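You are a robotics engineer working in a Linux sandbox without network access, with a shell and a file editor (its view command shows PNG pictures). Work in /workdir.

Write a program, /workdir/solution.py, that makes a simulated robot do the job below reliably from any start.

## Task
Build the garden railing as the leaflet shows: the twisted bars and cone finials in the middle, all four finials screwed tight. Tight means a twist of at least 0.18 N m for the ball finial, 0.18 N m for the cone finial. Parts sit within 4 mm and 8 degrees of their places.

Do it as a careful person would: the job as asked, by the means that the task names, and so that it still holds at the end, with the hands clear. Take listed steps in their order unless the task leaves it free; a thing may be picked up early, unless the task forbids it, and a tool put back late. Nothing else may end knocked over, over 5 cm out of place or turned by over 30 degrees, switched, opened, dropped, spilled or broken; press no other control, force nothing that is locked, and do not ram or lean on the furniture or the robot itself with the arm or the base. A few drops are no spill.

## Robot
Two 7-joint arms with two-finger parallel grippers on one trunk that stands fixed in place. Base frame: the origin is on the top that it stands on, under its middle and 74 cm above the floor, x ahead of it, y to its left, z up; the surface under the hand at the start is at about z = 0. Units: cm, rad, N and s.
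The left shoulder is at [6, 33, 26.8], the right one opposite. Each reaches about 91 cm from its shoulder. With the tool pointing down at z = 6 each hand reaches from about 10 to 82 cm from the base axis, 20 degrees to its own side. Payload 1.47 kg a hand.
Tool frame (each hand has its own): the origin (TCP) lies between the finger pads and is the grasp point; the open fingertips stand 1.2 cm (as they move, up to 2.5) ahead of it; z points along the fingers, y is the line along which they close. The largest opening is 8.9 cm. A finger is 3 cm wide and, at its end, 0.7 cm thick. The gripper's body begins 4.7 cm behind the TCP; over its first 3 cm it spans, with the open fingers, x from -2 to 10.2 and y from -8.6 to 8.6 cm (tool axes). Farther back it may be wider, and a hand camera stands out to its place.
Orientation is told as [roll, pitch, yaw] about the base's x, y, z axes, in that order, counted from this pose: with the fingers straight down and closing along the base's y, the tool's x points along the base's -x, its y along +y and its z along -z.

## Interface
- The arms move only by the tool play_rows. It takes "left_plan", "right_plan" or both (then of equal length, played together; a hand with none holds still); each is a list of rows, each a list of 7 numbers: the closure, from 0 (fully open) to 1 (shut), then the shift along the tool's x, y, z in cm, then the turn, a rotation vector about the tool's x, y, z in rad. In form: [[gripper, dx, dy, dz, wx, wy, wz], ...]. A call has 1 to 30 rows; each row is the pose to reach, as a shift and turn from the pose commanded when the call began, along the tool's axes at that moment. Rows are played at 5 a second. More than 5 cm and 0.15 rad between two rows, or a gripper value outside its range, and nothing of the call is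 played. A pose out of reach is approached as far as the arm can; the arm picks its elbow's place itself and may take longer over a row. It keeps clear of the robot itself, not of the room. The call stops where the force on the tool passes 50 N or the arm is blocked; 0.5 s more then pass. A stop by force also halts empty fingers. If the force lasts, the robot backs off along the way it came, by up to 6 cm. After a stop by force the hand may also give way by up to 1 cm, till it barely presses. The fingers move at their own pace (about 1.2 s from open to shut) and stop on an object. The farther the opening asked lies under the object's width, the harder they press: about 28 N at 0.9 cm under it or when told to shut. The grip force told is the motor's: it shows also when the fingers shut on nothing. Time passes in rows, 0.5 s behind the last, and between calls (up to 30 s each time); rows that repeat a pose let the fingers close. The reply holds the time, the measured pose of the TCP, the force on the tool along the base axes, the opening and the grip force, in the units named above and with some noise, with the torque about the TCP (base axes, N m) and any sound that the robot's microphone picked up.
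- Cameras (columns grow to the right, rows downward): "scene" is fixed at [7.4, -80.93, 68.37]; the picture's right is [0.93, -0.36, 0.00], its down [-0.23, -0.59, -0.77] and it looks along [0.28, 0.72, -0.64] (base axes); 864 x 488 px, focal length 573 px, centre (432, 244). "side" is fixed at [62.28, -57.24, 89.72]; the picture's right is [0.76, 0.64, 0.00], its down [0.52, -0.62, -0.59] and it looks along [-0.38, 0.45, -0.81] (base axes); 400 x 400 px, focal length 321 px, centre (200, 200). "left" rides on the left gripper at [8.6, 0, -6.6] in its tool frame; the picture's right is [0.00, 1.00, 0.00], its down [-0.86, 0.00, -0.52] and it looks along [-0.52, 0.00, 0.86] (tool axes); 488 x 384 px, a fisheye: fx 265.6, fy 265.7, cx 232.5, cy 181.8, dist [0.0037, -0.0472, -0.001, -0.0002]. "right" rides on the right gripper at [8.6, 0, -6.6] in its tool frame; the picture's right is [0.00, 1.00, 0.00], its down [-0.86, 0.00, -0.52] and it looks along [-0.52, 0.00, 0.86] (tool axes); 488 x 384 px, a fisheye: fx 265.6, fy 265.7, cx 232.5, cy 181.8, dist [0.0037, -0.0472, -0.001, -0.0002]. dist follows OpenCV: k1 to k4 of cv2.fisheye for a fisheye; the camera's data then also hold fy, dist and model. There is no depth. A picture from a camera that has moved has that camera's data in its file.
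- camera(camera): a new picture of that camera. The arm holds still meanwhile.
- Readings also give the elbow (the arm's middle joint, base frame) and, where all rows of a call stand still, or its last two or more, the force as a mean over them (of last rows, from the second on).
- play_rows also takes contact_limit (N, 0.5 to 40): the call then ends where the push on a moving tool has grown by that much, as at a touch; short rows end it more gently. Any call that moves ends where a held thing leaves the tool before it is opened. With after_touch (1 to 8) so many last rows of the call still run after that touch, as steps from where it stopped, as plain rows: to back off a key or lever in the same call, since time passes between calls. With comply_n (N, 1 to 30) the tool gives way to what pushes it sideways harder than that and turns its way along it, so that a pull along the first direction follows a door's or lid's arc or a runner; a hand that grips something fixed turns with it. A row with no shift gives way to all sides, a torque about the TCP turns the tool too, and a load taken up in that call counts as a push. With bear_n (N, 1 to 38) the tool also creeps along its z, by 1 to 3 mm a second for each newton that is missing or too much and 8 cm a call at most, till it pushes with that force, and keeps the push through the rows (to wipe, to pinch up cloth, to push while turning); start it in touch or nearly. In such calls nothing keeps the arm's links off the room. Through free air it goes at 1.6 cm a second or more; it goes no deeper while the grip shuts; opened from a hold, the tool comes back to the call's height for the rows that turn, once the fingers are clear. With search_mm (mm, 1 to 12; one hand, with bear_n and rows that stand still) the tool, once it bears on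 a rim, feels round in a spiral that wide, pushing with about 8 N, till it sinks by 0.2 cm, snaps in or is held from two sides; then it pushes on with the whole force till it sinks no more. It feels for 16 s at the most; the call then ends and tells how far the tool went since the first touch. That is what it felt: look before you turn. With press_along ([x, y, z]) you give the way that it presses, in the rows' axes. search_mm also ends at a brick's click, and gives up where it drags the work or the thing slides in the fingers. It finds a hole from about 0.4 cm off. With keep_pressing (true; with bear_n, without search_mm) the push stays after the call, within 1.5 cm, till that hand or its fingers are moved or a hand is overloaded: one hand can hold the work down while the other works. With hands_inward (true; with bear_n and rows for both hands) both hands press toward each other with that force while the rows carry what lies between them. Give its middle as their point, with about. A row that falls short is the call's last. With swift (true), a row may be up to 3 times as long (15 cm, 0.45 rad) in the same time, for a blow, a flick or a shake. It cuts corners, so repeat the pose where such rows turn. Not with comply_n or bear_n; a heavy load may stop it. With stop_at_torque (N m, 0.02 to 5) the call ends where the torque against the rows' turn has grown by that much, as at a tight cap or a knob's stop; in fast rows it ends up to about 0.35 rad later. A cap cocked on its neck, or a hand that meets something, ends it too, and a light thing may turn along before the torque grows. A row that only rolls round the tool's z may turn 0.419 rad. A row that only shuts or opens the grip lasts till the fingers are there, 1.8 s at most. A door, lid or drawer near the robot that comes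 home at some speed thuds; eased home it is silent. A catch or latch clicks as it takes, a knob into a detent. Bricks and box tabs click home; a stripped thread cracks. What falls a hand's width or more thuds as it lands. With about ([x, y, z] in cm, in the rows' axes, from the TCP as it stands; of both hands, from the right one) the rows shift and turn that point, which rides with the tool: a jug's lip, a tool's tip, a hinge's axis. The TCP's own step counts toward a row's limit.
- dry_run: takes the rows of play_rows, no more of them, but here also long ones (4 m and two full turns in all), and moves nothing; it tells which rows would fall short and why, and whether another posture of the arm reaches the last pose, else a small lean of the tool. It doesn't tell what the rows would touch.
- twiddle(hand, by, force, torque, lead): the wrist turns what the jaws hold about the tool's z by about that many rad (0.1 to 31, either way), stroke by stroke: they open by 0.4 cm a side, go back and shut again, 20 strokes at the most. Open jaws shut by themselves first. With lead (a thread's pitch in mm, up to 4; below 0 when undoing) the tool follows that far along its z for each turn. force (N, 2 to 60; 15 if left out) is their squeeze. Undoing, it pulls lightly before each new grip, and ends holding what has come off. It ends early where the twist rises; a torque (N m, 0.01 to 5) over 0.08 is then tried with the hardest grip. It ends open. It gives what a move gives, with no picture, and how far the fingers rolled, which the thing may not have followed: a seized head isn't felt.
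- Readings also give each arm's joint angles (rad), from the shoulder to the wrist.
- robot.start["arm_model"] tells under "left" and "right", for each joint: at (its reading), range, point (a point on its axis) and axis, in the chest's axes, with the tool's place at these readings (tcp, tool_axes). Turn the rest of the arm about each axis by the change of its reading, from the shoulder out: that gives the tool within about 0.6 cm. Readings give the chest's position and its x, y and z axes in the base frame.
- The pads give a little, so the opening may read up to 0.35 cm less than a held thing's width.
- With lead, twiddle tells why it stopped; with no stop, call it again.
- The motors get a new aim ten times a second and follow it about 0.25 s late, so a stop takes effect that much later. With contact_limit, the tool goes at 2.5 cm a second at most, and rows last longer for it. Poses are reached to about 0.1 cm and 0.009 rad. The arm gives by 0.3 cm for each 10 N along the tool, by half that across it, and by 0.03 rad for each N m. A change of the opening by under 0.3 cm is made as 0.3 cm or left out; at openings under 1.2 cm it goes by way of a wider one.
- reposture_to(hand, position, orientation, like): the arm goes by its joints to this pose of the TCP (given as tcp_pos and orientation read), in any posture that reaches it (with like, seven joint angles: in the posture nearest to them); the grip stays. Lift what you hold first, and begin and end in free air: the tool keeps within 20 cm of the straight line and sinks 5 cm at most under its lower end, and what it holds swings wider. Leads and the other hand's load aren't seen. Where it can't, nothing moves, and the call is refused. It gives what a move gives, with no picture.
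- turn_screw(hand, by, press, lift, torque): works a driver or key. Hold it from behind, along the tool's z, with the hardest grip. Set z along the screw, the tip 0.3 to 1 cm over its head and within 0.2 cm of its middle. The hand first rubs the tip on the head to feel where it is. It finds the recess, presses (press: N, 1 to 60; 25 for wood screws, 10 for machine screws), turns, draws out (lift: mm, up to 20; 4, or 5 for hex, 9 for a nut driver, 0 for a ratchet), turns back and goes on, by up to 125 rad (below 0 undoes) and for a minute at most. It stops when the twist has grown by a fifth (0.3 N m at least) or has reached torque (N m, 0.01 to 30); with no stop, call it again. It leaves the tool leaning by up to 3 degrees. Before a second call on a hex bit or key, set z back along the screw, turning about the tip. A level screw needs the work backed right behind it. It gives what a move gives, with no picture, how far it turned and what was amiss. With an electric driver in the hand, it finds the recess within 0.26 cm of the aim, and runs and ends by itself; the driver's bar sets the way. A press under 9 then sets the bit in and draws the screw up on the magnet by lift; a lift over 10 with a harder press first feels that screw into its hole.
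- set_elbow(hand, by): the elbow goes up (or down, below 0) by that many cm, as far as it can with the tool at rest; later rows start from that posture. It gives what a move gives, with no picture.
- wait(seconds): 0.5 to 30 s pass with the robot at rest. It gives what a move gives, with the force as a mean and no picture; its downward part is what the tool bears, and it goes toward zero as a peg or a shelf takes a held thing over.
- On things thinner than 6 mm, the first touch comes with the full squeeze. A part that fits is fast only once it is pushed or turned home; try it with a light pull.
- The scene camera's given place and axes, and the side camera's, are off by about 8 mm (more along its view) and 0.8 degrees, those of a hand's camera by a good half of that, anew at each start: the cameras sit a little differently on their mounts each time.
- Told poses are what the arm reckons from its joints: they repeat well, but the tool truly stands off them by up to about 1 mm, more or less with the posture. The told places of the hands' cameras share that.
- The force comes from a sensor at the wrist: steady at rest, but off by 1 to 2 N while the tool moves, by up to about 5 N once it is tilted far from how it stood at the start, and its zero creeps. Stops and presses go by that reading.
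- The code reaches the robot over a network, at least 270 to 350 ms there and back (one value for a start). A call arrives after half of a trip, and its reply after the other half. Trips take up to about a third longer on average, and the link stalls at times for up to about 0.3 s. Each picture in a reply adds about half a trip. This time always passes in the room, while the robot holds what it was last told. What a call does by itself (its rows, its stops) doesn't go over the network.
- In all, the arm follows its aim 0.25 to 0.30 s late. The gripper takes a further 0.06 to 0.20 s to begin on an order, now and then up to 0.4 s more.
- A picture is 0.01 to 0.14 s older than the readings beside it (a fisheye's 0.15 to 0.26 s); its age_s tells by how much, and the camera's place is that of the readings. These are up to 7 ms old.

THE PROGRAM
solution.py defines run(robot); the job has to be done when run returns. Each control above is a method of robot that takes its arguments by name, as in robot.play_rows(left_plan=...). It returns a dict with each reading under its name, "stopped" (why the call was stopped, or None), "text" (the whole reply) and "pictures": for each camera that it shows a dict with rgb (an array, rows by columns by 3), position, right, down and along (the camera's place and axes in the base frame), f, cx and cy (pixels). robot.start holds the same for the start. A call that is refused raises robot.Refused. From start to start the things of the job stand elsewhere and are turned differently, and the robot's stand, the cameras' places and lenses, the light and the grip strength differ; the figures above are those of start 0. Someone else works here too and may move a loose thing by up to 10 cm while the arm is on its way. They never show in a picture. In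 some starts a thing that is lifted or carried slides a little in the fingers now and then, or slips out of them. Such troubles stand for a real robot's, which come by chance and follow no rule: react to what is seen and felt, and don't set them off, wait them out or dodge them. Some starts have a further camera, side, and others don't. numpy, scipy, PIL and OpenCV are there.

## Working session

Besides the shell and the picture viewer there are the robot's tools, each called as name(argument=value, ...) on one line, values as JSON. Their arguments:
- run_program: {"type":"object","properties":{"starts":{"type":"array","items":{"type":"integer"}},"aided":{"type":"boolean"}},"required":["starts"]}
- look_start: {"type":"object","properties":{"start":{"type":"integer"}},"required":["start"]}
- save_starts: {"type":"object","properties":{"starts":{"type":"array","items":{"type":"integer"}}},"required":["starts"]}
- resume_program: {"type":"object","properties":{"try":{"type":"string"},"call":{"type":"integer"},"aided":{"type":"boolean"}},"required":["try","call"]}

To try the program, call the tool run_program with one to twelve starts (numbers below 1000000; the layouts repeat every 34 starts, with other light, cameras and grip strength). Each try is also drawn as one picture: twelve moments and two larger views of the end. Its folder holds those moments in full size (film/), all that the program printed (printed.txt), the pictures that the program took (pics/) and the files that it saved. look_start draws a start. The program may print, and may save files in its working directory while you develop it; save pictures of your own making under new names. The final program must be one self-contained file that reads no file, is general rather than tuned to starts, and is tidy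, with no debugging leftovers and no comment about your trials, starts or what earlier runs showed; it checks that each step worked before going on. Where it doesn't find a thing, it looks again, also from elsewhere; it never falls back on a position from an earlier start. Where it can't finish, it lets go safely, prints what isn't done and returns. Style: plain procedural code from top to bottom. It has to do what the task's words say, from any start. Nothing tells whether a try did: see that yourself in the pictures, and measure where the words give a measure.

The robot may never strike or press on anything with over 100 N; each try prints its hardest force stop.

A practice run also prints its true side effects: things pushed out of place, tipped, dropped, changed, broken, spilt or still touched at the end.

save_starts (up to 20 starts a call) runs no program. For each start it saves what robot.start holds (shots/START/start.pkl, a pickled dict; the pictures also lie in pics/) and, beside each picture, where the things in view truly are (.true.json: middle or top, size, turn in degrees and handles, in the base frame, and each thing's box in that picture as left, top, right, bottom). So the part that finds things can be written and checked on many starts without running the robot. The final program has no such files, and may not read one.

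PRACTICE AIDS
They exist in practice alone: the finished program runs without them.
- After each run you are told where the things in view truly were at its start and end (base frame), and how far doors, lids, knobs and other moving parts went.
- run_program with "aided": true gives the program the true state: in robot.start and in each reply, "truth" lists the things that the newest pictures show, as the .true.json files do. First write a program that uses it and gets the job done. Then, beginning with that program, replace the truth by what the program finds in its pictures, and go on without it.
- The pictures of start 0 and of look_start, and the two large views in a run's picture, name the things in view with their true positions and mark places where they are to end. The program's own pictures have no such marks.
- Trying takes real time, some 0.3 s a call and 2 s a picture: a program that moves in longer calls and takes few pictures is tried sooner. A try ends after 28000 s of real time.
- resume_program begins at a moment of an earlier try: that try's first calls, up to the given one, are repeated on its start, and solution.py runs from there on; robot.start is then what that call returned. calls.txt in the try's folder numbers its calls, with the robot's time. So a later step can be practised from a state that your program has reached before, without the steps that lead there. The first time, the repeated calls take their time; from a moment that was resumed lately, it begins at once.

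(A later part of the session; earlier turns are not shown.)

```bash
cd /workdir; sed -n 1,260p dev/p4_find.py
```

```text
# ---------------------------------------------------------------- the things on the table

def foot():
    return S["foot"]["pose"]


def of_kind(*kinds):
    return [thing for thing in S["things"] if thing["kind"] in kinds]


def built():
    return [thing for thing in S["things"] if "seat" in thing]


def loose(*kinds):
    return [thing for thing in of_kind(*kinds) if "seat" not in thing]


def besides(*things):
    return [thing for thing in S["things"] if not any(thing is left_out for left_out in things)]


def missing(kind):
    return COUNTS[kind] - len(of_kind(kind))


def lying(frame):
    return lean(frame) > 0.9


def middle_of(kind, frame):
    return apply(frame, (0, 0, MIDDLES[kind]))


def drawn(things):
    return [(SHAPES[thing["kind"]], thing["pose"]) for thing in things
            if thing["kind"] not in ("block", "rest") and thing["pose"] is not None]


def railing_shape():
    return joined([(SHAPES["foot"], np.eye(4))] + [(SHAPES[thing["kind"]], thing["seat"]) for thing in built()])


def move_foot(frame):
    S["foot"]["pose"] = frame
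    for thing in built():
        thing["pose"] = frame @ thing["seat"]


# ---------------------------------------------------------------- finding things in the pictures

CELL, CORNER = 0.5, np.array([-15.0, -90.0])
CELLS = CORNER + CELL * np.stack(np.indices((230, 330)), -1)
TINTS = ("iron", "copper", "brass", "wood", "paper", "light")
TINT_OF = {"knuckle": "copper", "ball": "brass", "cone": "brass", "twisted": "iron", "plain": "iron"}
TEMPLATES = {  # (tint, height, patch, weight) in the thing's own frame
    "foot": [("iron", 2.6, rectangle(15.5, 1.2), 0.5),
             *[("iron", 1.3, rectangle(1.1, 1.4, x, y), 0.125) for x in (-14, 14) for y in (-3.9, 3.9)],
             *[("iron", 1.3, rectangle(10.5, 0.7, 0, y), -0.4) for y in (-4, 4)],
             *[("iron", 1.3, rectangle(0.6, 4, x), -0.1) for x in (-17.8, 17.8)]],
    **{kind: [("iron", 1.3, rectangle(12, 0.8), 0.6), *[("iron", 1.3, rectangle(0.8, 0.8, x), 0.2) for x in (1.1 - end, end - 1.1)],
              *[("iron", 1.3, rectangle(13, 0.4, 0, y), -0.4) for y in (-2.7, 2.7)],
              *[("iron", 1.3, rectangle(0.7, 0.8, x), -0.2) for x in (-end - 1.3, end + 1.3)]]
       for kind, end in (("straight", 13.8), ("scrolled", 15.6))},
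    "block": [*[("light", 4, rectangle(10, 0.7, 0, y), 0.7) for y in (-2.7, 2.7)],
              *[("light", 4, rectangle(0.5, 3.2, x), 0.3) for x in (-9.6, 9.6)],
              *[("light", 4, rectangle(10, 0.5, 0, y), -0.7) for y in (-4.7, 4.7)],
              *[("light", 4, rectangle(0.5, 3.2, x), -0.3) for x in (-11.5, 11.5)],
              ("wood", 4, rectangle(12, 5), 0.5), *[("iron", 9, rectangle(0.5, 0.5, x), 0.15) for x in BLOCK_X]],
    "leaflet": [("paper", 1.3, rectangle(20, 0.4, 0, -8.1), 0.4), ("wood", 0, rectangle(20, 0.6, 0, -10.9), 0.3),
                *[("paper", z, rectangle(0.5, 1.2, x, 0.7 * z - 9.5), 0.1) for z in (4, 9, 20) for x in (-20.2, 20.2)],
                *[("paper", z, rectangle(0.5, 1.2, x, 0.7 * z - 9.5), -0.1) for z in (4, 9, 20) for x in (-22.2, 22.2)]],
}
POSTURES = {  # how a round part can rest: (lean, height of its foot, height of its middle on the part)
    "knuckle": [(0, 0, 1.5), (np.pi / 2, 1.35, 1.5)], "ball": [(0, 0, 2.0), (1.52, 1.2, 2.0)], "cone": [(0, 0, 2.1), (1.76, 1.7, 2.1)]}


def bar_template(height):
    return [("iron", height, rectangle(6.5, 0.4), 1), *[("iron", height, rectangle(6.5, 0.4, 0, y), -0.5) for y in (-1.9, 1.9)]]


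def tints(view):
    """How much (0 to 255) each pixel looks like each material, judged against the wood of the table."""
    if "tints" not in view:
        logs = np.log(view["image"] + 6)
        tone = np.stack([logs[..., 1], logs[..., 0] - logs[..., 1], logs[..., 1] - logs[..., 2]], -1)
        seen = tone[::4, ::4][view["free"][::4, ::4] > 0]
        warmth = seen[:, 1] / 2 + seen[:, 2]
        wood = np.percentile(warmth, 80)
        for _ in range(3):
            near = abs(warmth - wood) < 0.12
            wood = np.median(warmth[near])
        light, red, yellow = np.moveaxis(tone - np.median(seen[near], 0), -1, 0)
        grey, dark = np.clip(-(red / 2 + yellow + 0.08) / 0.17, 0, 1), np.clip(-(light + 0.45) / 0.4, 0, 1)
        copper, brass = np.clip((red - yellow / 4 - 0.07) / 0.12, 0, 1), np.clip((yellow - 1.3 * red - 0.12) / 0.15, 0, 1)
        paper, coloured = grey * np.clip((light + 0.15) / 0.3, 0, 1), np.maximum(copper, brass)
        iron = np.maximum(grey * np.clip((0.35 - light) / 0.3, 0, 1), dark) * (1 - coloured)
        shares = (iron, copper, brass, (1 - grey) * (1 - coloured), paper, np.clip(light / 1.2 + 0.5, 0, 1))
        view["tints"] = {tint: np.uint8(255 * share) for tint, share in zip(TINTS, shares)}
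    return view["tints"]


def unblocked(view):
    """The view without the robot's own body and, once it is known, the leaflet."""
    balls = [(0, 0, 4, 5), (-3, 0, 10, 6), *[(-6, 0, z, 5) for z in range(16, 70, 7)]]
    for hand in HANDS:
        points, axes, tools = chain(hand, view["joints"][hand][None])
        centres, radii = link_spheres(points, axes)
        balls += [(*shoulder(hand)[:2], z, 5.8) for z in range(3, 34, 4)] + list(np.column_stack([centres[0], radii]))
        if hand != view["hand"]:
            balls += [(*apply(tools[0], (2, 0, z)), 8.5) for z in (-2, -10, -20)]
    balls = np.array(balls)
    out = balls[:, :3] - view["eye"][:3, 3]
    limits = np.sqrt(np.maximum((out ** 2).sum(1) - balls[:, 3] ** 2, 0))
    sight = rays(view, np.stack(np.indices(view["free"].shape)[::-1], -1)[2::4, 2::4])
    hidden = cv2.resize(np.uint8((sight @ out.T > limits).any(-1)), view["free"].shape[::-1], interpolation=cv2.INTER_NEAREST)
    tints(view)
    return without(dict(view, free=view["free"] & (1 - hidden)), drawn(of_kind("leaflet")))


def charter(views):
    """Returns chart(tint, height): the tint on a level plane, as the mean of the views, in cells."""
    charts = {}

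    def chart(tint, height):
        if height not in charts:
            points = np.dstack([CELLS, np.full(CELLS.shape[:2], height)])
            seen, totals = 0, np.zeros((len(TINTS), *CELLS.shape[:2]), np.float32)
            for view in views:
                pixels = project(view, points)
                weight = np.float32(sample(view["free"], pixels) * 1600.0 / ((points - view["eye"][:3, 3]) ** 2).sum(2))
                seen, totals = seen + weight, totals + [weight * sample(view["tints"][each], pixels) for each in TINTS]
            charts[height] = dict(zip(TINTS, totals / 255 / (seen + 0.1)), seen=seen)
            charts[height]["light"] = 1.2 * (charts[height]["light"] - 0.5 * seen / (seen + 0.1))
        return charts[height][tint]

    return chart


def patch_mask(polygon, frame, size, corner):
    corners = (apply(frame, level(polygon, 0))[:, 1::-1] - corner[::-1]) / CELL
    fine = cv2.fillPoly(np.zeros(np.array(size) * 3, np.float32), [np.int32(np.round((corners * 3 + 1) * 16))], 1, cv2.LINE_8, 4)
    return cv2.resize(fine, size[::-1], interpolation=cv2.INTER_AREA)


def match(chart, template, allowed, turns=np.pi, count=60):
    """The level pose, among the allowed cells, at which a template fits the charts best, and its score."""
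    reach = int(max(np.hypot(*np.array(patch).T).max() for _, _, patch, _ in template) / CELL) + 2
    best = (None, -np.inf)
    for yaw in np.arange(count) * turns / count:
        kernels = {}
        for tint, height, patch, weight in template:
            mask = patch_mask(patch, flat_pose(0, 0, 0, yaw), (2 * reach + 1,) * 2, np.full(2, -reach * CELL))
            kernels[tint, height] = kernels.get((tint, height), 0) + mask * weight / mask.sum()
        score = sum(cv2.filter2D(chart(*key), -1, kernel, borderType=cv2.BORDER_CONSTANT) for key, kernel in kernels.items())
        cell = np.unravel_index(np.argmax(np.where(allowed, score, -9)), score.shape)
        if score[cell] > best[1]:
            best = (flat_pose(*CELLS[cell], 0, yaw), float(score[cell]))
    return best


def outside(things, half_y=2.2):
    """The cells of the table that are off the middle lines of these long things."""
    far, right, left = S["edges"]
    allowed = (CELLS[..., 0] > -10) & (CELLS[..., 0] < far) & (CELLS[..., 1] > right) & (CELLS[..., 1] < left)
    for thing in things:
        allowed &= patch_mask(rectangle(19, half_y), thing["pose"], allowed.shape, CORNER) < 0.5
    return allowed


def table_edges(chart):
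    """Where the table ends ahead of the robot, to its right and to its left."""
    seen = np.minimum(chart("seen", 0), 0.3)
    wood, edges = chart("wood", 0) * seen, []
    for axis, band, start, step in ((0, slice(90, 270), 120, 1), (1, slice(40, 160), 110, -1), (1, slice(40, 160), 250, 1)):
        share = np.moveaxis(wood, axis, 0)[:, band].sum(1) / (np.moveaxis(seen, axis, 0)[:, band].sum(1) + 1e-6)
        bare = np.flatnonzero(share[start::step] < 0.4)
        edges.append(CORNER[axis] + CELL * (start + step * (bare[0] if len(bare) else len(share[start::step]))))
    return edges


def nearest_views(views, point, count):
    """The views that show the point best."""
    def badness(view):
        around = point + np.array([(0, 0, 0), (2, 0, 0), (-2, 0, 0), (0, 2, 0), (0, -2, 0)])
        hidden = 1 - sample(view["free"], project(view, around)[None]).mean()
        return norm(view["eye"][:3, 3] - point) * (1 + 4 * hidden)
    return sorted(views, key=badness)[:count]


def overlap(views, kind, frame):
    """How well a part's silhouettes agree with the pixels of its colour there (intersection over union)."""
    both = either = 1e-6
    for view in views:
        mask = silhouette(view, apply(frame, SHAPES[kind]["points"]), SHAPES[kind])
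        x, y, width, height = cv2.boundingRect(mask)
        rim = int(0.8 * view["f"] / norm(view["eye"][:3, 3] - middle_of(kind, frame))) + 1
        window = np.s_[max(y - rim, 0):y + height + rim, max(x - rim, 0):x + width + rim]
        mask, tint = mask[window], tints(view)[TINT_OF[kind]][window] / 255
        free = view["free"][window] * cv2.dilate(mask, np.ones((2 * rim + 1,) * 2, np.uint8))
        both, either = both + (np.minimum(mask, tint) * free).sum(), either + (np.maximum(mask, tint) * free).sum()
    return both / either


def refit(kind, frame, views, reaches=(8, 5, 3, 2, 2)):
    """Fits a resting thing anew. Returns its pose and the quality."""
    model, about = SHAPES[kind], flat_pose(*middle_of(kind, frame), heading(frame[:3, 0]))
    if kind in RAILS:
        spread = (0.7, 0.7, 0.3, 0.1, 0.02, 0.1)
    elif kind in BARS and lean(frame) < 0.3:
        spread, about = (0.7, 0.7, 0, 0.03, 0.03, 0.01), pose(apply(frame, (0, 0, 2)))
        model = dict(model, points=np.maximum(model["points"], (-1, -1, BLOCK_TOP - BLOCK_FLOOR)))
    elif kind in BARS:
        spread, about = (0.7, 0.7, 0.7, 0, 0.1, 0.1), flat_pose(*middle_of(kind, frame), heading(frame[:3, 2]))
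    else:
        spread = (0.7, 0.7, 0, 0, 0, 0.2 * (kind not in PROFILES or lean(frame) > 0.3))
    return fit_pose(views, model, frame, spread, reaches, about)


def identify(kinds, spot, views):
    """Which of the round parts lies or stands at the spot, and how. Returns (score, kind, pose)."""
    found = []
    for kind in kinds:
        for tilt, rise, middle in POSTURES[kind]:
            frames = [flat_pose(*spot[:2], rise, yaw) @ pose((-middle * np.sin(tilt), 0, 0), turn((0, tilt, 0)))
                      for yaw in np.arange(12 if tilt else 1) * np.pi / 6]
            frames.sort(key=lambda frame: -overlap(views, kind, frame))
            for frame in frames[:1] + [frame for frame in frames if frame[:3, 2] @ frames[0][:3, 2] < -0.4][:1]:
                frame, quality = refit(kind, frame, views, (5, 3, 2, 2))
                found.append((0.7 * overlap(views, kind, frame) + 0.3 * quality, kind, frame))
    debug("identify", [(kind[0] + "ls"[lean(frame) < .3], round(float(score), 2)) for score, kind, frame in found])
    return max(found, key=lambda entry: entry[0])


def peaks(values, allowed, count, least):
    """The middles of the strongest blobs of a chart."""
    values, found = cv2.GaussianBlur(values, (0, 0), 1.2) * allowed, []
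    while len(found) < count and values.max() > least:
        spot = CELLS[np.unravel_index(values.argmax(), values.shape)]
        for _ in range(3):
            weight = np.maximum(values - 0.4 * values.max(), 0) * (np.linalg.norm(CELLS - spot, axis=2) < 2.6)
            spot = (CELLS * weight[..., None]).sum((0, 1)) / weight.sum()
        found.append(np.r_[spot, 1.3])
        values[np.linalg.norm(CELLS - spot, axis=2) < 3.0] = 0
    return found


def find_round_parts(chart, views):
    for tint, kinds in (("copper", ["knuckle"]), ("brass", FINIALS)):
        for spot in peaks(chart(tint, 1.3), outside([]), sum(map(missing, kinds)) + 2, 0.2):
            if any(map(missing, kinds)):
                score, kind, frame = identify(kinds, spot, nearest_views(views, spot, 4))
                if score > 0.5 and missing(kind):
                    S["things"].append({"kind": kind, "pose": frame})


def find_rails(chart, views):
    while any(map(missing, RAILS)):
```

```bash
cd /workdir; sed -n 261,503p dev/p4_find.py
```

```text
        allowed = outside([S["foot"], *loose(*RAILS)])
        frame, score, kind = max([(*match(chart, TEMPLATES[kind], allowed), kind) for kind in RAILS if missing(kind)],
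                                 key=lambda entry: entry[1])
        near = nearest_views(views, frame[:3, 3], 5)
        guesses = [frame @ pose((0, 0, z), turn((roll, 0, 0))) for z, roll in ((0, 0), (1.2, 0), (0.8, 0.6), (0.8, -0.6))]
        fits = [refit(kind, guess, near, (4, 3, 2, 2)) for guess in guesses]
        frame, quality = max(fits, key=lambda entry: entry[1])
        debug("rail", kind, round(score, 2), [round(q, 2) for _, q in fits], frame[:3, 3], round(lean(frame), 2))
        if score < 0.35 or quality < 0.4:
            return
        S["things"].append({"kind": kind, "pose": frame})


def find_block(chart, views):
    frame, score = match(chart, TEMPLATES["block"], outside([S["foot"]], 4))
    frame, quality = refit("block", facing_as(frame, S["block"]["pose"]), nearest_views(views, frame[:3, 3], 5))
    debug("block", round(score, 2), round(quality, 2))
    if score > 0.6:
        S["block"]["pose"] = frame
        S["things"].append(S["block"])


def facing_as(frame, before):
    """The pose of a long thing whose ends are alike, with its x pointing the way it did before."""
    return frame @ flat_pose(0, 0, 0, np.pi * (frame[:3, 0] @ before[:3, 0] < 0))


def fit_in_block(kind, x, views):
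    near = nearest_views(views, S["block"]["pose"][:3, 3], 4)
    return refit(kind, S["block"]["pose"] @ pose((x, 0, BLOCK_FLOOR)), near, (8, 6, 4, 3, 2, 2))


def find_standing_bars(views):
    for x, kind in zip(BLOCK_X, S["block"]["bars"]):
        frame, quality = fit_in_block(kind, x, views)
        debug("bar", kind, x, round(quality, 2))
        if quality > 0.45 and missing(kind) and all(apart(frame, bar["pose"])[0] > 2 for bar in loose(*BARS)):
            S["things"].append({"kind": kind, "pose": frame})


def find_lying_bars(views):
    """Finds bars that have fallen, and lie on the table or on something."""
    tried = []
    while any(map(missing, BARS)) and len(tried) < 5:
        clear = [without(view, drawn(S["things"])) for view in views]
        chart = charter(clear)
        spot, _, height = max([(*match(chart, bar_template(height), outside(tried, 1.2)), height) for height in (0.9, 2.0, 3.3, 4.8)],
                              key=lambda entry: entry[1])
        tried.append({"pose": spot})
        near = nearest_views(clear, spot[:3, 3], 5)
        guesses = [spot @ flat_pose(0, 0, height - 0.3, yaw) @ pose(axes=turn((0, np.pi / 2 + slope, 0))) @ pose((0, 0, -7))
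                   for yaw in (0, np.pi) for slope in (0, 0.2, -0.2)]
        frame, _ = max([refit("plain", guess, near) for guess in guesses], key=lambda entry: entry[1])
        frame, quality, kind = max([(*refit(kind, frame, near), kind) for kind in BARS if missing(kind)], key=lambda entry: entry[1])
        debug("lying bar", spot[:2, 3], height, kind, round(quality, 2), round(overlap(near, kind, frame), 2))
        if quality > 0.62 and overlap(near, kind, frame) > 0.4:
            S["things"].append({"kind": kind, "pose": frame})


def calibrate(views):
    """Fits the foot, how differently the two arms reckon its place, and the mounts of both hand cameras to the views."""
    clear, start = [without(view, drawn(besides(S["foot"]))) for view in views], foot()

    def arrange(x):
        changes = dict(zip(HANDS, x[6:].reshape(2, 6)))
        frames = {hand: shifted(nudged(start, (x[0], x[1], 0, 0, 0, x[2])), side * x[3:6]) for hand, side in zip(HANDS, (1, -1))}
        return [(dict(view, eye=nudged(view["told"], S["mount"][view["hand"]] + changes[view["hand"]])), frames[view["hand"]])
                for view in clear]

    x, quality = fit(arrange, SHAPES["foot"], [1, 1, 0.1] + [0.02] * 3 + ([0.4] * 3 + [0.01] * 3) * 2, (10, 7, 5, 3, 2, 2))
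    debug("calibrate", len(views), x, round(quality, 2))
    if quality < 0.6:
        raise Astray("the foot rail is not in the same place in all pictures")
    move_foot(nudged(start, (x[0], x[1], 0, 0, 0, x[2])))
    for hand, change in zip(HANDS, x[6:].reshape(2, 6)):
        S["mount"][hand] = S["mount"][hand] + change
    for view in views:
        remount(view)


def fit_railing(views, start, reaches=(8, 5, 3, 2, 2)):
    """Fits the foot with all that is built on it, and keeps the result if it is good. Returns whether it is."""
    views = [without(view, drawn(besides(S["foot"], *built()))) for view in views]
    frame, quality = fit_pose(views, railing_shape(), start, (0.5, 0.5, 0, 0, 0, 0.03), reaches)
    debug("railing", (inverse(foot()) @ frame)[:2, 3], round(quality, 2))
    if quality > 0.4:
        move_foot(frame)
    return quality > 0.4


def find_railing(views):
    """Finds the railing near its last place, or else anywhere in the views. Returns whether it is found."""
    if not fit_railing(views, foot()):
        frame, _ = match(charter([unblocked(view) for view in views]), TEMPLATES["foot"], outside([]))
        return fit_railing(views, facing_as(frame, foot()))
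    return True


# ---------------------------------------------------------------- looking round

OVERVIEW = [(26, 6, 0.0), (50, 18, 0.6), (34, 22, 1.57), (46, 10, 3.14)]  # x, y and yaw of the left hand
UNSEEN = (pose((70, 0, 0)), (49, 200, 27), 0)  # where things may stand as long as none is known


def fence(far, right, left):
    """Walls ahead of the robot and at its sides."""
    return [(pose((far + 50, 0, 50)), (50, 300, 100), 0), (pose((0, max(left, 47) + 50, 50)), (300, 50, 100), 0),
            (pose((0, min(right, -47) - 50, 50)), (300, 50, 100), 0)]


def view_from(hand, tools):
    """A list with the picture from the best of these (tool pose, cost) pairs, or an empty one."""
    employ(hand)
    ranked = choose(hand, [{"path": [tool], "cost": cost} for tool, cost in tools], gap_now(hand), stances=STANCES[:3])
    return [look(hand)] if go(ranked, least=0.8, tries=4) else []


def view_of(point, distances, yaws, pitches):
    """A list with one picture of the point, by either hand; earlier distances, yaws and pitches are preferred."""
    tools = [(facing(point, distance, yaw, pitch), 0.5 * (a + c) + 0.25 * b)
             for a, distance in enumerate(distances) for b, yaw in enumerate(yaws) for c, pitch in enumerate(pitches)]
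    for hand in (S["busy"], other(S["busy"])):
        ranked = choose(hand, [{"path": [tool], "cost": cost} for tool, cost in tools], OPEN, alone=True, stances=STANCES[:1])
        views = any(option["room"] > 1 for option in ranked) and view_from(hand, tools)
        if views:
            return views
    return []


def overview():
    """Pictures of the whole table, taken from above all that may stand on it."""
    views, room = [], S["room"]
    S["room"] = [UNSEEN, *room]
    label("over")
    for hand in (S["busy"], other(S["busy"])):
        side = 1 if hand == "left" else -1
        for x, y, yaw in OVERVIEW:
            views += view_from(hand, [(tool_pose((x, side * y, 42), side * (yaw + more), 0.1), abs(more)) for more in (0, 0.3, -0.3)])
    S["room"] = room
    if len(views) < 3:
        raise Stuck("the hands cannot get to where the table is seen")
    return views


def foot_views():
    """Close pictures of the foot from many sides, by both hands."""
    views, middle = [], foot()[:3, 3] + 2 * UP
    label("cal")
    for hand in (S["busy"], other(S["busy"])):
        side, bearing = (1 if hand == "left" else -1), heading(middle - shoulder(hand))
        for yaw, pitch, roll, right in ((0.9, 0.5, 0, 0.35), (0.9, -0.1, 0, -0.3), (2.3, 0.3, 0.35, 0), (3.7, 0.55, 0, -0.3),
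                                        (3.7, 0, 0, 0.3), (5.2, 0.3, -0.35, 0)):
            views += view_from(hand, [(facing(middle, distance, bearing + side * (yaw + more), pitch, roll, right), abs(more) + distance / 10)
                                      for more in (0, 0.3, -0.3) for distance in (26, 30, 35, 41)])
    return views


def find_missing(views):
    views = [without(unblocked(view), drawn(built())) for view in views]
    chart = charter(views)
    if not of_kind("block"):
        find_block(chart, views)
    if of_kind("block"):
        find_standing_bars(views)
    find_rails(chart, views)
    find_round_parts(chart, views)
    find_lying_bars(views)


def take_stock(views):
    """Finds all loose things anew."""
    S["things"] = [*of_kind("foot", "leaflet", "rest"), *built()]
    find_missing(views)


def tell_bars_apart(views):
    """Looks at the block from both sides to learn which two of its holes hold the twisted bars."""
    label("block")
    frame = S["block"]["pose"]
    for side in (1, -1):
        yaws = heading(side * frame[:3, 1]) + np.array([0, 0.4, -0.4, 0.8, -0.8])
        views = views + view_of(frame[:3, 3] + 9 * UP, (27, 32, 38), yaws, (-0.2, 0.1))
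    twist = [fit_in_block("twisted", x, views)[1] - fit_in_block("plain", x, views)[1] for x in BLOCK_X]
    debug("twist", np.array(twist))
    S["block"]["bars"] = ["twisted" if amount >= sorted(twist)[2] else "plain" for amount in twist]
    return views


def complete_stock(views, needed):
    """Takes stock; as long as a needed kind is short, looks more closely at one part of the table after another."""
    take_stock(views)
    far, right, left = S["edges"]
    spots = [np.array([x, y, 0]) for x in np.arange(6, far, 22) for y in np.linspace(right + 10, left - 10, 5)]
    while spots and any(map(missing, needed)):
        seen = charter([unblocked(view) for view in views])("seen", 1.3)
        spots.sort(key=lambda spot: np.median(seen[np.linalg.norm(CELLS - spot[:2], axis=2) < 12]))
        label("more")
        debug("short of", [kind for kind in COUNTS if missing(kind)])
        for spot in spots[:5]:
            views = views + view_of(spot, (38, 46, 54), np.arange(8) * np.pi / 4, (0.3, -0.1))
        del spots[:5]
        find_missing(views)
    debug("stock", " ".join(f"{thing['kind'][:3]}{thing['pose'][:3, 3].round(1)}{'L' * lying(thing['pose'])}" for thing in besides(*built())))


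def first_survey():
    """Finds the room, the foot and the loose things, and how the hand cameras sit on their mounts."""
    links = np.vstack([link_spheres(*chain(hand, joints_now(hand)[None])[:2])[0][0] for hand in HANDS])
    S.update(things=[], edges=(100, -90, 75), block={"kind": "block", "pose": np.eye(4), "bars": BARS * 2})
    S["room"] = [UNSEEN, *fence(max(68, links[:, 0].max() + 16), links[:, 1].min() - 14, links[:, 1].max() + 14)]
    for hand in ("right", "left", "right"):
        park(hand)
    S["room"] = fence(68, 0, 0)
    views = overview()
    clear = [unblocked(view) for view in views]
    frame, score = match(charter(clear), TEMPLATES["leaflet"], outside([]), 2 * np.pi, 120)
    if score > 0.6:
        S["things"].append({"kind": "leaflet", "pose": frame})
    chart = charter([unblocked(view) for view in views])
    S["edges"] = table_edges(chart)
    S["foot"] = {"kind": "foot", "pose": match(chart, TEMPLATES["foot"], outside([]))[0]}
    S["things"].append(S["foot"])
    calibrate(views)
    for leaflet in of_kind("leaflet"):
        leaflet["pose"] = refit("leaflet", leaflet["pose"], views)[0]
    take_stock(views)
    S["room"] = fence(*S["edges"])
    views += foot_views()
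    calibrate(views)
    complete_stock(views, COUNTS)
    if not of_kind("block"):
        raise Astray("the bars are not found")
    take_stock(tell_bars_apart(views))
    S["things"] += [{"kind": "rest", "pose": flat_pose(*rail["pose"][:2, 3], 0, heading(rail["pose"][:3, 0]))}
                    for rail in of_kind("straight") if rail["pose"][2, 3] > 0.6]


def survey(kind):
    """Looks the table over again after something has moved."""
    views = overview()
    if not find_railing(views):
        raise Astray("the railing is not found")
    complete_stock(views, [kind])
```

```bash
cd /workdir; sed -n 1,310p dev/p5_steps.py
```

```text
# ---------------------------------------------------------------- planning a carry

STEPS = [("twisted", -4.0), ("twisted", 4.0), ("plain", -12.0), ("plain", 12.0), ("straight", 0.0),
         *[("knuckle", x) for x in SOCKET_X], ("scrolled", 0.0),
         ("cone", -4.0), ("cone", 4.0), ("ball", -12.0), ("ball", 12.0)]
NAMES = {"twisted": "twisted bar", "plain": "plain bar", "straight": "straight rail", "scrolled": "scrolled rail",
         "knuckle": "knuckle", "cone": "cone finial", "ball": "ball finial"}
PIN_TOP, THREAD_START = SOCKET_FLOOR + BAR_LENGTH, 20.0
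SEAT_Z = {"twisted": 1.2, "plain": 1.2, "straight": 14.7, "knuckle": 15.5, "scrolled": 18.5, "cone": 19.3, "ball": 19.3}
GRIPS = {  # height of the gripped point on the upright part, its width there, and how far the fingertips go past it
    "twisted": (16.1, 0.8, 2.4), "plain": (16.1, 0.8, 2.4), "straight": (0.4, 2.4, 1.0), "scrolled": (0.4, 2.4, 1.0),
    "knuckle": (1.5, 2.7, 1.2), "ball": (2.55, 2.7, 0.75), "cone": (2.2, 2.58, 1.2)}
SYMMETRY = {"twisted": 4, "plain": 4, "straight": 2, "scrolled": 2, "knuckle": 12, "ball": 12, "cone": 12}
TWIST = 0.26  # N m to which the finials are screwed


def entry_z(kind):
    return SOCKET_TOP if kind in BARS else PIN_TOP


def hover_z(kind):
    return entry_z(kind) + 1.3 + SLIP * (kind in BARS)


def spins(count):
    return np.arange(count) * 2 * np.pi / count


def grip_on(point, axes, width, bite):
    """The tool pose that has the point between the pads, with the fingertips clear of the table."""
    tool = pose(point, axes) @ pose((0.6 * axes[2, 0], 0, bite - tip_ahead(width)))
    tips = apply(tool, level(rectangle(1.5, width / 2 + 0.7), tip_ahead(width)))
    return raised(tool, max(0.13 - tips[:, 2].min(), 0))


def holds(kind, frame):
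    """Ways to hold a part. Each has the tool poses that take it so, and for each the part's pose in the tool frame."""
    height, width, bite = GRIPS[kind]
    ways = []
    if kind in RAILS and lean(frame) > 0.2:
        tools = [grip_on(middle_of(kind, frame), tool_pose((0, 0, 0), heading(frame[:3, 0]) + spin)[:3, :3], width, 1.5) for spin in spins(2)]
        ways = [{"helds": [inverse(tool) @ frame], "tools": [tool], "cost": 0.0} for tool in tools]
        width = 2.4 * abs(frame[2, 2]) + RAIL_THICK * abs(frame[2, 1])
    elif not lying(frame):
        for tilt in (0, 0.2, -0.2) if kind in RAILS else (0, 0.3, -0.3, 0.6, -0.6):
            deep = bite - 1.2 * abs(tilt) * (kind in BARS)
            turned = [frame @ flat_pose(0, 0, 0, spin) for spin in spins(SYMMETRY[kind])]
            tools = [grip_on(apply(own, (0, 0, height)), own[:3, :3] @ turn((0, tilt, 0)) @ DOWNWARD, width, deep) for own in turned]
            ways.append({"helds": [inverse(tool) @ own for tool, own in zip(tools, turned)], "tools": tools, "cost": 4 * abs(tilt)})
    else:
        slants = [(tilt, side, 0) for tilt, side in ((0, 1), (0, -1), (0.4, -1), (0.56, -1), (0.5, 1), (0.95, 1), (1.05, 1), (1.15, 1))]
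        slants += [(tilt, side, roll) for tilt in (0, -0.4, 0.4) for side in (1, -1) for roll in (0.4, -0.4)] + [(-0.5, 1, 0), (-0.5, -1, 0)]
        if kind in BARS:
            height, width, slants = 9.5, 1.35, [(0.55, 1, 0), (0.8, 1, 0), (1.0, 1, 0)]
        ends = [frame] + [frame @ pose((0, 0, KNUCKLE_HIGH), DOWNWARD)] * (kind == "knuckle")
        for (tilt, camera_side, roll), end in [(slant, end) for slant in slants for end in ends]:
            level_axes = tool_pose((0, 0, 0), heading(end[:3, 2]), tilt)[:3, :3] * (camera_side, camera_side, 1)
            tool = grip_on(apply(end, (0, 0, height)), turn(roll * end[:3, 2]) @ level_axes, width, 1.1)
            own = inverse(tool) @ end
            spin = heading(own[1, :2]) - np.pi / 2
            ways.append({"helds": [own @ flat_pose(0, 0, 0, spin - wrap(spin, np.pi / 2) * (kind in BARS))], "tools": [tool],
                         "cost": 2.0 * (roll != 0 or tilt < 0)})
    return [dict(way, kind=kind, height=height, width=width, open=width + play_room, cost=way["cost"] + extra)
            for play_room, extra in ((2.6, 0), (1.3, 3)) for way in ways]


def approach(tool):
    """Tool poses from which a thing is looked at and then taken."""
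    return [raised(tool @ pose((0, 0, -5)), 3), tool @ pose((0, 0, -3)), tool]


def sightings(tool):
    """Tool poses from which the seat shows on either side of the held part."""
    across = tool[:3, 1]
    back = np.cross(across, UP) * np.sign(np.cross(across, UP) @ (tool[:3, 0] + 0.5 * tool[:3, 2]))
    return [shifted(tool, -2.5 * back + side * 3.0 * across) for side in (1, -1)]


def seatings(kind, held, x):
    """Tool paths that show the seat from both sides, and then bring the held part into it."""
    if kind in FINIALS and held[2, 2] > -0.99 or kind in RAILS and abs(held[1, 2]) > 0.2:
        return []
    options = []
    for spin in spins(SYMMETRY[kind]):
        seat = foot() @ flat_pose(x, 0, THREAD_START if kind in FINIALS else SEAT_Z[kind], spin)
        seated = seat @ inverse(held)
        above = raised(seated, hover_z(kind) - seat[2, 3])
        strokes = [seated @ flat_pose(0, 0, 0, angle) for angle in (0.9, -0.9) if kind in FINIALS]
        options.append({"path": [*sightings(above), above, *strokes, seated], "spin": spin,
                        "cost": 0.5 * abs(np.cos(spin)) * (kind not in RAILS)})
    return options


def settings(held, places):
    """Tool paths that set a held part down at one of the (pose, cost) places; a steep tool leaves it leaning a little."""
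    options = []
    for frame, cost in places:
        tool = frame @ inverse(held)
        extra = max(lean(tool @ pose(axes=DOWNWARD)) - (1.12 if tool[2, 0] > 0 else 0.56), 0)
        if extra < 0.14:
            hinge = np.cross(tool[:3, 2], -UP)
            tip = pose(frame[:3, 3] + UP * 1.15 * np.sin(extra), turn(hinge / max(norm(hinge), 1e-9) * extra))
            tool = tip @ shifted(tool, -frame[:3, 3])
            options.append({"path": [raised(tool, 4), tool @ pose((0, 0, -4)), tool], "cost": cost + 5 * extra, "frame": frame})
    return options


def plan_carry(thing, places, deliveries):
    """Hands and holds with which the thing can be taken at one of the (pose, cost) places, and delivered; best first."""
    plans = []
    by_hold = zip(*[holds(thing["kind"], frame) for frame, _ in places])
    for same in sorted(by_hold, key=lambda same: same[0]["cost"]):
        hold = same[0]
        if any(plan["sure"] and plan["cost"] < hold["cost"] for plan in plans):
            break
        paths = deliveries(hold["helds"][0])
        grips = [{"path": approach(tool), "held": held, "cost": cost, "frame": frame}
                 for each, (frame, cost) in zip(same, places) for tool, held in zip(each["tools"], each["helds"])]
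        for hand in HANDS if paths else ():
            takes = roomy(choose(hand, grips, hold["open"], skip=[thing, *of_kind("rest")], alone=True))
            gives = takes and roomy(choose(hand, paths, hold["width"] + 1, skip=[thing], alone=True))
            if gives:
                sure = all(best["room"] > 0.55 and not failures(hand, best) for best in (takes[0], gives[0]))
                plans.append(dict(hold, hand=hand, takes=takes, sure=sure,
                                  score=takes[0]["score"] + gives[0]["score"] - hold["cost"] - 0.5 * (hand != S["busy"])))
    return sorted(plans, key=lambda plan: -plan["score"])


def roomy(ranked):
    return [option for option in ranked if option["room"] > 0]


def free_places(thing, rest):
    """Places on free parts of the table, with their costs, for the thing resting in this pose."""
    far, right, left = S["edges"]
    spots = np.array([(a, b, 1.5) for a in np.arange(14, min(far, 80) - 8, 4) for b in np.arange(right + 10, left - 9, 4)])
    room = box_distance(fixtures([thing]) + column("left") + column("right"), spots)
    reach = np.min([abs(np.linalg.norm((spots - shoulder(hand))[:, :2], axis=1) - 40) for hand in HANDS], 0)
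    cost = np.linalg.norm(spots - thing["pose"][:3, 3], axis=1) / 25 - np.minimum(room, 12) / 3 + reach / 20
    cost += 100 * ((room < 4.5) | (reach > 19))
    body, places = load_spheres(thing["kind"], rest), []
    while len(places) < 80 and cost.min() < 50:
        k = cost.argmin()
        frames = [flat_pose(*spots[k, :2], 0, spin) for spin in spins(12)]
        places += [(frame @ rest, cost[k]) for frame in frames
                   if (box_distance(fixtures([thing]), apply(frame, body[:, :3])) - body[:, 3]).min() > 2.5]
        cost[np.linalg.norm(spots - spots[k], axis=1) < 9] = 100
    return [(frame, price - places[0][1]) for frame, price in places]


def good_places(thing, rest, deliveries):
    """The free places from which the thing, resting in this pose, could be taken on."""
    places = free_places(thing, rest)
    symmetric = thing["kind"] in PROFILES and not lying(rest)
    plans = plan_carry(thing, places[::12] if symmetric else places, deliveries) if places else []
    good = [take["frame"] for plan in plans for take in plan["takes"] if take["room"] > 0.6]
    return [(frame, cost) for frame, cost in places
            if any(apart(frame, each)[0] < 0.1 and (symmetric or apart(frame, each)[1] < 0.1) for each in good)]


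def plan_step(kind, x):
    """Chooses a part and how to carry it: to its seat or else, to be taken better next, to a place on the table."""
    def to_seat(held):
        return seatings(kind, held, x)

    things = sorted(loose(kind), key=lambda thing: norm(thing["pose"][:3, 3] - apply(foot(), (x, 0, 0))))
    direct = [(thing, plan) for thing in things for plan in plan_carry(thing, [(thing["pose"], 0)], to_seat)[:1]]
    if direct:
        return max(direct, key=lambda pair: pair[1]["score"])
    for thing in things if kind not in BARS else ():
        here, middle = [(thing["pose"], 0)], middle_of(kind, thing["pose"])
        as_it_is = shifted(thing["pose"], (-middle[0], -middle[1], -apply(thing["pose"], SHAPES[kind]["points"])[:, 2].min()))
        places = upright = good_places(thing, np.eye(4), to_seat)
        if kind in RAILS:
            places = [(frame @ flat_pose(0, 0, 0, -heading(as_it_is[:3, 0])) @ as_it_is, cost) for frame, cost in upright]
        plans = plan_carry(thing, here, lambda held: settings(held, places))
        if not plans and kind in PROFILES and lying(as_it_is):
            places = good_places(thing, as_it_is, lambda held: settings(held, upright))
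            plans = plan_carry(thing, here, lambda held: settings(held, places) if abs(held[2, 2]) < 0.7 else [])
        if plans:
            return thing, dict(plans[0], places=places)
    raise Stuck(f"neither hand can bring a {NAMES[kind]} to its place")


# ---------------------------------------------------------------- taking a part and setting it down

def recognise(thing, view):
    """Fits the thing in a close picture. Returns whether it is there as thought, and rests as thought."""
    kind, before = thing["kind"], thing["pose"]
    views = [without(view, drawn(besides(thing)))]
    frame, quality = refit(kind, before, views, (10, 6, 4, 3, 2, 2))
    if quality == 0:
        frame, quality = refit(kind, before, [view], (6, 4, 3, 2, 2))
    share = overlap(views, kind, frame) if kind in PROFILES else 1
    debug("refit", kind, frame[:3, 3] - before[:3, 3], round(lean(frame), 2), round(quality, 2), round(share, 2))
    if quality > 0.4 and share > 0.65:
        thing["pose"] = frame
        return True
    if kind in PROFILES:
        spots = [spot for spot in peaks(charter([unblocked(views[0])])(TINT_OF[kind], 1.3), outside([]), 4, 0.3)
                 if norm(spot - middle_of(kind, before)) < 6]
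        for score, _, frame in [identify([kind], spot, views) for spot in spots[:1]]:
            if score > 0.7:
                thing["pose"] = frame
                return False
    raise Astray(f"the {NAMES[kind]} is not where it was")


def withdraw(hand, by):
    slide(hand, S["aim"][hand] @ pose((0, 0, -3)), step=1.0)
    slide(hand, raised(S["aim"][hand], by))


def take(thing, plan):
    """Grips the thing and lifts it. Returns the hold, or None if it has to be planned anew."""
    hand, kind = plan["hand"], thing["kind"]
    employ(hand)
    set_gap(hand, plan["open"])
    option = go(plan["takes"])
    if option is None:
        return None
    label("take " + kind)
    own = inverse(thing["pose"]) @ option["path"][-1]
    for k in range(2):
        if slide(hand, approach(thing["pose"] @ own)[k], contact_limit=8):
            return None
        if not (k and kind in BARS and not lying(thing["pose"]) or recognise(thing, look(hand))):
            return None
    tr(kind, thing["pose"][:3, 3])
    grip = thing["pose"] @ own
    grip = raised(grip, max(0.13 - apply(grip, level(rectangle(1.5, plan["width"] / 2 + 0.7), tip_ahead(plan["width"])))[:, 2].min(), 0))
    blocked = slide(hand, raised(grip, 0.8), step=0.5, contact_limit=5) or slide(hand, grip, step=0.2, contact_limit=4)
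    if blocked and apart(tool_now(hand), grip)[0] > 0.45 or abs(set_gap(hand, 0) - plan["width"]) > 0.45:
        say("bad grip", hand)
        blame(option)
        set_gap(hand, plan["open"])
        withdraw(hand, 3)
        return None
    say("grip", hand)
    deeper = (tool_now(hand)[2, 3] - (thing["pose"] @ own)[2, 3]) * UP
    S["hold"] = dict(plan, thing=thing, source=tool_now(hand), held=shifted(option["held"], -grip[:3, :3].T @ deeper))
    way = thing["pose"][:3, 2] if kind in BARS and not lying(thing["pose"]) else UP
    S["hold"]["stood"], thing["pose"] = thing["pose"], None
    slide(hand, shifted(grip, way * (5.5 + SLIP * (kind in BARS))), step=1.0)
    check_hold()
    return S["hold"]


def check_hold():
    if gap_now(S["hold"]["hand"]) < 0.4:
        raise Astray(f"the {NAMES[S['hold']['kind']]} has left the fingers")


def carry(hold, options):
    """Takes the held part to the first pose of the best option, and returns that."""
    load = load_spheres(hold["kind"], hold["held"])
    option = go(choose(hold["hand"], options, hold["width"] + 1), load)
    if option is None:
        raise Astray(f"there is no way for the {NAMES[hold['kind']]}")
    return option


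def release(hold, by=2.6):
    set_gap(hold["hand"], hold["width"] + by)
    S["hold"] = None


def land(hold, tool):
    """Lowers the held part onto the table or block, where it rests with the tool at this pose, and lets go."""
    hand = hold["hand"]
    if not slide(hand, raised(tool, 0.9), step=0.3, contact_limit=4):
        slide(hand, raised(tool, -0.4), step=0.08, contact_limit=2.5)
    say(f"landed {tool_now(hand)[2, 3] - tool[2, 3]:.2f}", hand)
    check_hold()
    release(hold)
    withdraw(hand, 4)


def set_down(hold):
    label("set " + hold["kind"])
    option = carry(hold, settings(hold["held"], hold["places"]))
    land(hold, option["path"][-1])
    frame = option["frame"]
    hold["thing"]["pose"] = flat_pose(*frame[:2, 3], 0, heading(frame[:3, 0])) if hold["kind"] in RAILS else frame


def give_back():
    """Puts what is still in the fingers back where it was taken, or else down where the hand is."""
    hold = S["hold"]
    if hold is None:
        return
    hand = hold["hand"]
    try:
        check_hold()
        carry(hold, [{"path": [raised(hold["source"], 5.5 + SLIP), hold["source"]], "cost": 0}])
        if hold["kind"] in BARS and not lying(hold["stood"]):
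            push_home(hold)
        else:
            land(hold, hold["source"])
    except Astray:
        if gap_now(hand) > 0.4:
            slide(hand, raised(S["aim"][hand], -held_height(hold)), step=0.3, contact_limit=4)
    if S["hold"]:
        release(hold)
        withdraw(hand, 4)


# ---------------------------------------------------------------- putting a part in its place
```

```bash
cd /workdir; sed -n 311,600p dev/p5_steps.py
```

```text
def held_pose(hold):
    return tool_now(hold["hand"]) @ hold["held"]


def held_height(hold):
    return held_pose(hold)[2, 3]


def lower(hold, height, step=0.08, limit=2.5):
    """Lowers the held part till its foot is at this height. Returns whether it touched something before."""
    hand = hold["hand"]
    touched = slide(hand, raised(S["aim"][hand], height - held_height(hold)), step=step, contact_limit=limit)
    check_hold()
    return bool(touched)


def lift(hold, height):
    slide(hold["hand"], raised(S["aim"][hold["hand"]], height - held_height(hold)), step=1.0)
    check_hold()


def measure_held(hold, views):
    """Fits the part's pose in the fingers anew, leaving its height as it is."""
    kind, tool = hold["kind"], views[0]["tool"]
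    views = [without(view, drawn(S["things"])) for view in views]
    about, back = hold["held"] @ pose((0, 0, hold["height"])), pose((0, 0, -hold["height"]))

    def attempt(depth, pitch):
        x, quality = fit(lambda x: [(view, view["tool"] @ nudged(about, x) @ back) for view in views], SHAPES[kind],
                         (0.3, 0.3, depth, 0.01, pitch, 0.01 if kind in RAILS else 1e-4))
        debug("held", kind, x, round(quality, 2))
        return x, quality

    x, quality = attempt(0.3 if kind in PROFILES or kind in RAILS else 1e-4, 0.05)
    if abs(x[2]) < 0.4 or hold.get("gauged"):
        x, quality = attempt(1e-4, 0.05 if kind not in PROFILES or abs(x[4]) > 0.07 else 0.003)
    if quality > 0.25:
        hold["held"] = nudged(about, x) @ back


def measure_seat(hold, views, x):
    """Fits the railing anew, and returns the frame of the foot as it is best taken for this seat."""
    kind = hold["kind"]
    views = [without(view, [(SHAPES[kind], view["tool"] @ hold["held"])]) for view in views]
    if not find_railing(views):
        raise Astray("the railing is not where it was")
    if kind in BARS:
        return fit_pose([without(view, drawn(besides(S["foot"]))) for view in views], SHAPES["foot"], foot(),
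                        (0.2, 0.2, 0, 0, 0, 0.02), (3, 2, 2))[0]
    shifts = []
    for place in (-4, 4) if kind in RAILS else (x,):
        pin = foot() @ pose((place, 0, SOCKET_FLOOR))
        found, quality = fit_pose(views, SHAPES["pin"], pin, (0.15, 0.15, 0, 0, 0, 0), (4, 3, 2, 2))
        debug("pin", (inverse(pin) @ found)[:2, 3], round(quality, 2))
        shifts += [found[:3, 3] - pin[:3, 3]] * (quality > 0.4)
    return shifted(foot(), np.mean(shifts, 0)) if shifts else foot()


def sight(hold, x, spin):
    """Looks at the held part and its seat from two sides. Returns the seat."""
    hand, kind, views = hold["hand"], hold["kind"], []
    for spot in sightings(foot() @ flat_pose(x, 0, hover_z(kind), spin) @ inverse(hold["held"])):
        slide(hand, spot)
        pause()
        views.append(look(hand))
    check_hold()
    measure_held(hold, views)
    return measure_seat(hold, views, x) @ flat_pose(x, 0, SEAT_Z[kind], spin)


def come_over(hold, seat):
    """Brings the held part's foot down to just over the rim of a seat. Returns whether it touched something before."""
    hand, entry = hold["hand"], entry_z(hold["kind"])
    slide(hand, raised(seat, hover_z(hold["kind"]) - seat[2, 3]) @ inverse(hold["held"]))
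    for height, step in ((entry + 0.9, 0.2), (entry + 0.3, 0.1)):
        miss = np.r_[seat[:2, 3], height] - held_pose(hold)[:3, 3]
        if slide(hand, shifted(S["aim"][hand], miss), step=step, contact_limit=3):
            check_hold()
            return True
    debug("over", (inverse(seat) @ held_pose(hold))[:2, 3])
    return False


def gauge(hold, seat):
    """Touches the rim of the seat with the part, a little off its middle, to learn how low the part is in the fingers."""
    hand, entry = hold["hand"], entry_z(hold["kind"])
    aside = S["aim"][hand][:3, 1] * (0.9 if hold["kind"] in BARS else 0.6)
    if come_over(hold, shifted(seat, aside)):
        lift(hold, held_height(hold) + 0.5)
    if lower(hold, min(held_height(hold) - 1.0, entry - 0.6), 0.06, 2):
        slid = held_height(hold) - entry
        debug("gauge", round(slid, 2), reading(hand, "contact_force"))
        hold.update(held=shifted(hold["held"], -slid * tool_now(hand)[2, :3]), gauged=True)
    lift(hold, hover_z(hold["kind"]))


def press(hold, rolls=(0, 0, 0), **how):
    """Bears down on the held part while it is turned about its axis by these angles."""
    hand, part = hold["hand"], S["aim"][hold["hand"]] @ hold["held"]
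    play(hand, [part @ flat_pose(0, 0, 0, roll) @ inverse(hold["held"]) for roll in rolls],
         bear_n=5, press_along=[float(v) for v in -S["aim"][hand][2, :3]], **how)
    say(f"press {held_height(hold):.2f}", hand)
    check_hold()


def enter(hold, seat):
    """Lowers the held part over the rim of its seat, feeling for the way in if need be. Returns whether it went in."""
    kind, entry = hold["kind"], entry_z(hold["kind"])
    inside = entry - (0.11 if kind in FINIALS else 0.45)
    early = come_over(hold, seat)
    tr(kind, seat[:3, 3])
    if not early:
        lower(hold, entry - 0.8, 0.06 if kind in FINIALS else 0.08)
    say(f"in {held_height(hold) - entry:.2f}", hold["hand"])
    if early or held_height(hold) > entry + 0.3:
        hold["gauged"] = False
        return False
    if held_height(hold) > inside:
        press(hold, search_mm=3)
    return held_height(hold) < inside


def push_home(hold):
    """Lowers a part that has entered its seat as far as it goes. Returns whether that is all the way."""
    kind = hold["kind"]
    wiggle = np.array([1, 0, -1, 0, 1, 0, -1, 0]) * (0.01 if kind in RAILS else 0.1)
    for help_it in ({"search_mm": 2}, {"rolls": wiggle}, None):
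        lower(hold, SEAT_Z[kind] - 0.4, 0.2, 5)
        say(f"down {held_height(hold) - SEAT_Z[kind]:.2f}", hold["hand"])
        if held_height(hold) < SEAT_Z[kind] + 0.35:
            return True
        if help_it:
            press(hold, **help_it)
    return False


def screw(hold):
    """Turns a finial that sits on its pin until it is tight. Returns whether it got tight."""
    hand, kind = hold["hand"], hold["kind"]
    axis, yaw = held_pose(hold)[:2, 3], heading(-tool_now(hand)[:2, 0])
    height = THREAD_START + GRIPS[kind][0] - GRIPS[kind][2] + tip_ahead(hold["width"])
    label("screw")
    for _ in range(7):
        reply = keep(S["robot"].twiddle(hand=hand, by=12.5, force=15, torque=TWIST, lead=0.1))
        S["aim"][hand], S["closure"][hand], S["hold"] = tool_now(hand), 1 - gap_now(hand) / OPEN, None
        say("twiddle", hand)
        look(hand)
        tr(kind, np.r_[axis, 21])
        if reply["stopped"]:
            return "torque asked" in reply["stopped"]
        slide(hand, tool_pose((*axis, height), yaw), step=0.2, contact_limit=6)
    return False


def inspect(kind, x):
    """Looks at a seat from the side. Returns the pose of the part that is there, or None."""
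    model, best = SHAPES[kind], (None, 0.36)
    if kind in BARS:
        model = dict(model, points=np.maximum(model["points"], (-1, -1, 9)))
    label("check " + kind)
    yaws = sorted(heading(foot()[:3, 1]) + np.array([0, 0.5, -0.5, np.pi, np.pi + 0.5, np.pi - 0.5]),
                  key=lambda yaw: abs(wrap(yaw - heading(-S["aim"][S["busy"]][:2, 0]))))
    for first in (0, 3):
        for view in view_of(apply(foot(), (x, 0, 18)), (22, 27, 33), np.roll(yaws, first), (-0.3, 0)):
            best = max([best, *seat_fits(view, kind, model, x)], key=lambda entry: entry[1])
        tr(kind, apply(foot(), (x, 0, SEAT_Z[kind])))
        if best[0] is not None:
            break
    return best[0]


def seat_fits(view, kind, model, x):
    """Poses and merits of a part that is in its seat, or stuck above it."""
    fit_railing([without(view, [(SHAPES[kind], foot() @ pose((x, 0, SEAT_Z[kind])))])], foot())
    fits = []
    for rise in (0, 0.7, 1.4, 2.1, 2.8, 3.5):
        frame, quality = fit_pose([view], model, foot() @ pose((x, 0, SEAT_Z[kind] + rise)),
                                  (0.05, 0.05, 0.3, 0, 0.02 * (kind in RAILS), 0), (4, 3, 2, 2))
        fits.append((frame, quality - 0.1 * (rise > 0)))
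    debug("check", kind, [(round(frame[2, 3] - SEAT_Z[kind], 2), round(quality, 2)) for frame, quality in fits])
    return fits


def put(hold, x):
    """Carries the held part to its seat, fixes it there and lets go. Returns whether it felt right."""
    hand, kind = hold["hand"], hold["kind"]
    label("put " + kind)
    option = carry(hold, seatings(kind, hold["held"], x))
    for attempt in range(5):
        seat = sight(hold, x, option["spin"])
        if not hold.get("gauged") and (attempt or kind in BARS + FINIALS):
            gauge(hold, seat)
            seat = sight(hold, x, option["spin"])
        if enter(hold, seat):
            break
        lift(hold, hover_z(kind))
    else:
        blame(option)
        raise Astray(f"the {NAMES[kind]} does not go in")
    fixed = screw(hold) if kind in FINIALS else push_home(hold)
    release(hold, 1.6)
    hold["thing"]["pose"] = seat
    slide(hand, raised(S["aim"][hand], PIN_TOP + 9.5 - S["aim"][hand][2, 3]))
    return fixed


def confirm(thing, x, fixed):
    """Checks a part that was put in its seat, and counts it as built if it is right. Returns whether it is."""
    kind = thing["kind"]
    found = inspect(kind, x)
    if found is None:
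        print(f"The {NAMES[kind]} does not show in its seat; looking for it on the table.")
        survey(kind)
        if not missing(kind):
            return False
        if not fixed:
            raise Stuck(f"a {NAMES[kind]} is lost")
        found = foot() @ pose((x, 0, SEAT_Z[kind]))
        S["things"].append(thing)
    thing["pose"] = found
    if abs(found[2, 3] - SEAT_Z[kind]) < (0.6 if fixed else 0.3) and (fixed or kind not in FINIALS):
        thing["seat"] = flat_pose(x, 0, SEAT_Z[kind], 0)
        move_foot(foot())
    elif kind in FINIALS:
        raise Stuck(f"the {NAMES[kind]} does not get tight")
    return "seat" in thing


# ---------------------------------------------------------------- the job

def build_in(kind, x):
    """Does one step of the leaflet, looking the table over again whenever something has gone astray."""
    stale = False
    for _ in range(12):
        try:
            if stale or not loose(kind):
                survey(kind)
                stale = False
            if not loose(kind):
                raise Stuck(f"no loose {NAMES[kind]} is found")
            thing, plan = plan_step(kind, x)
            debug("PLAN", kind, x, plan["hand"], round(plan["score"], 1), plan["cost"], "places" in plan, thing["pose"][:3, 3])
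            hold = take(thing, plan)
            if hold and "places" in hold:
                set_down(hold)
            elif hold and confirm(thing, x, put(hold, x)):
                return
        except Astray as trouble:
            print(f"{trouble}; looking again")
            debug("ASTRAY", trouble)
            dev_count()
            give_back()
            stale = True
    raise Stuck(f"the {NAMES[kind]} cannot be fitted")


def get_bearings():
    for _ in range(3):
        try:
            return first_survey()
        except Astray as trouble:
            print(f"{trouble}; looking again")
    raise Stuck("the foot rail is not found")


def run(robot):
    robot = Spy(robot)
    S.clear()
    S.update(robot=robot, reply=robot.start, arm={}, things=[], room=[], failed=[], hold=None, busy="left", dice=np.random.default_rng(0),
             mount={hand: np.zeros(6) for hand in HANDS}, parked=dict.fromkeys(HANDS, False), closure=dict.fromkeys(HANDS, 0.0))
    S["aim"] = {hand: tool_now(hand) for hand in HANDS}
    load_arms(robot.start)
    todo = list(STEPS)
    try:
        get_bearings()
        while todo:
            build_in(*todo[0])
            del todo[0]
        print("The railing is built and all four finials are tight.")
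    except Stuck as trouble:
        give_back()
        print(f"Stopped: {trouble}. Not done: {', '.join(NAMES[kind] for kind, _ in todo)}.")
    finally:
        dev_save()
    for hand in (S["busy"], other(S["busy"])):
        park(hand)
```

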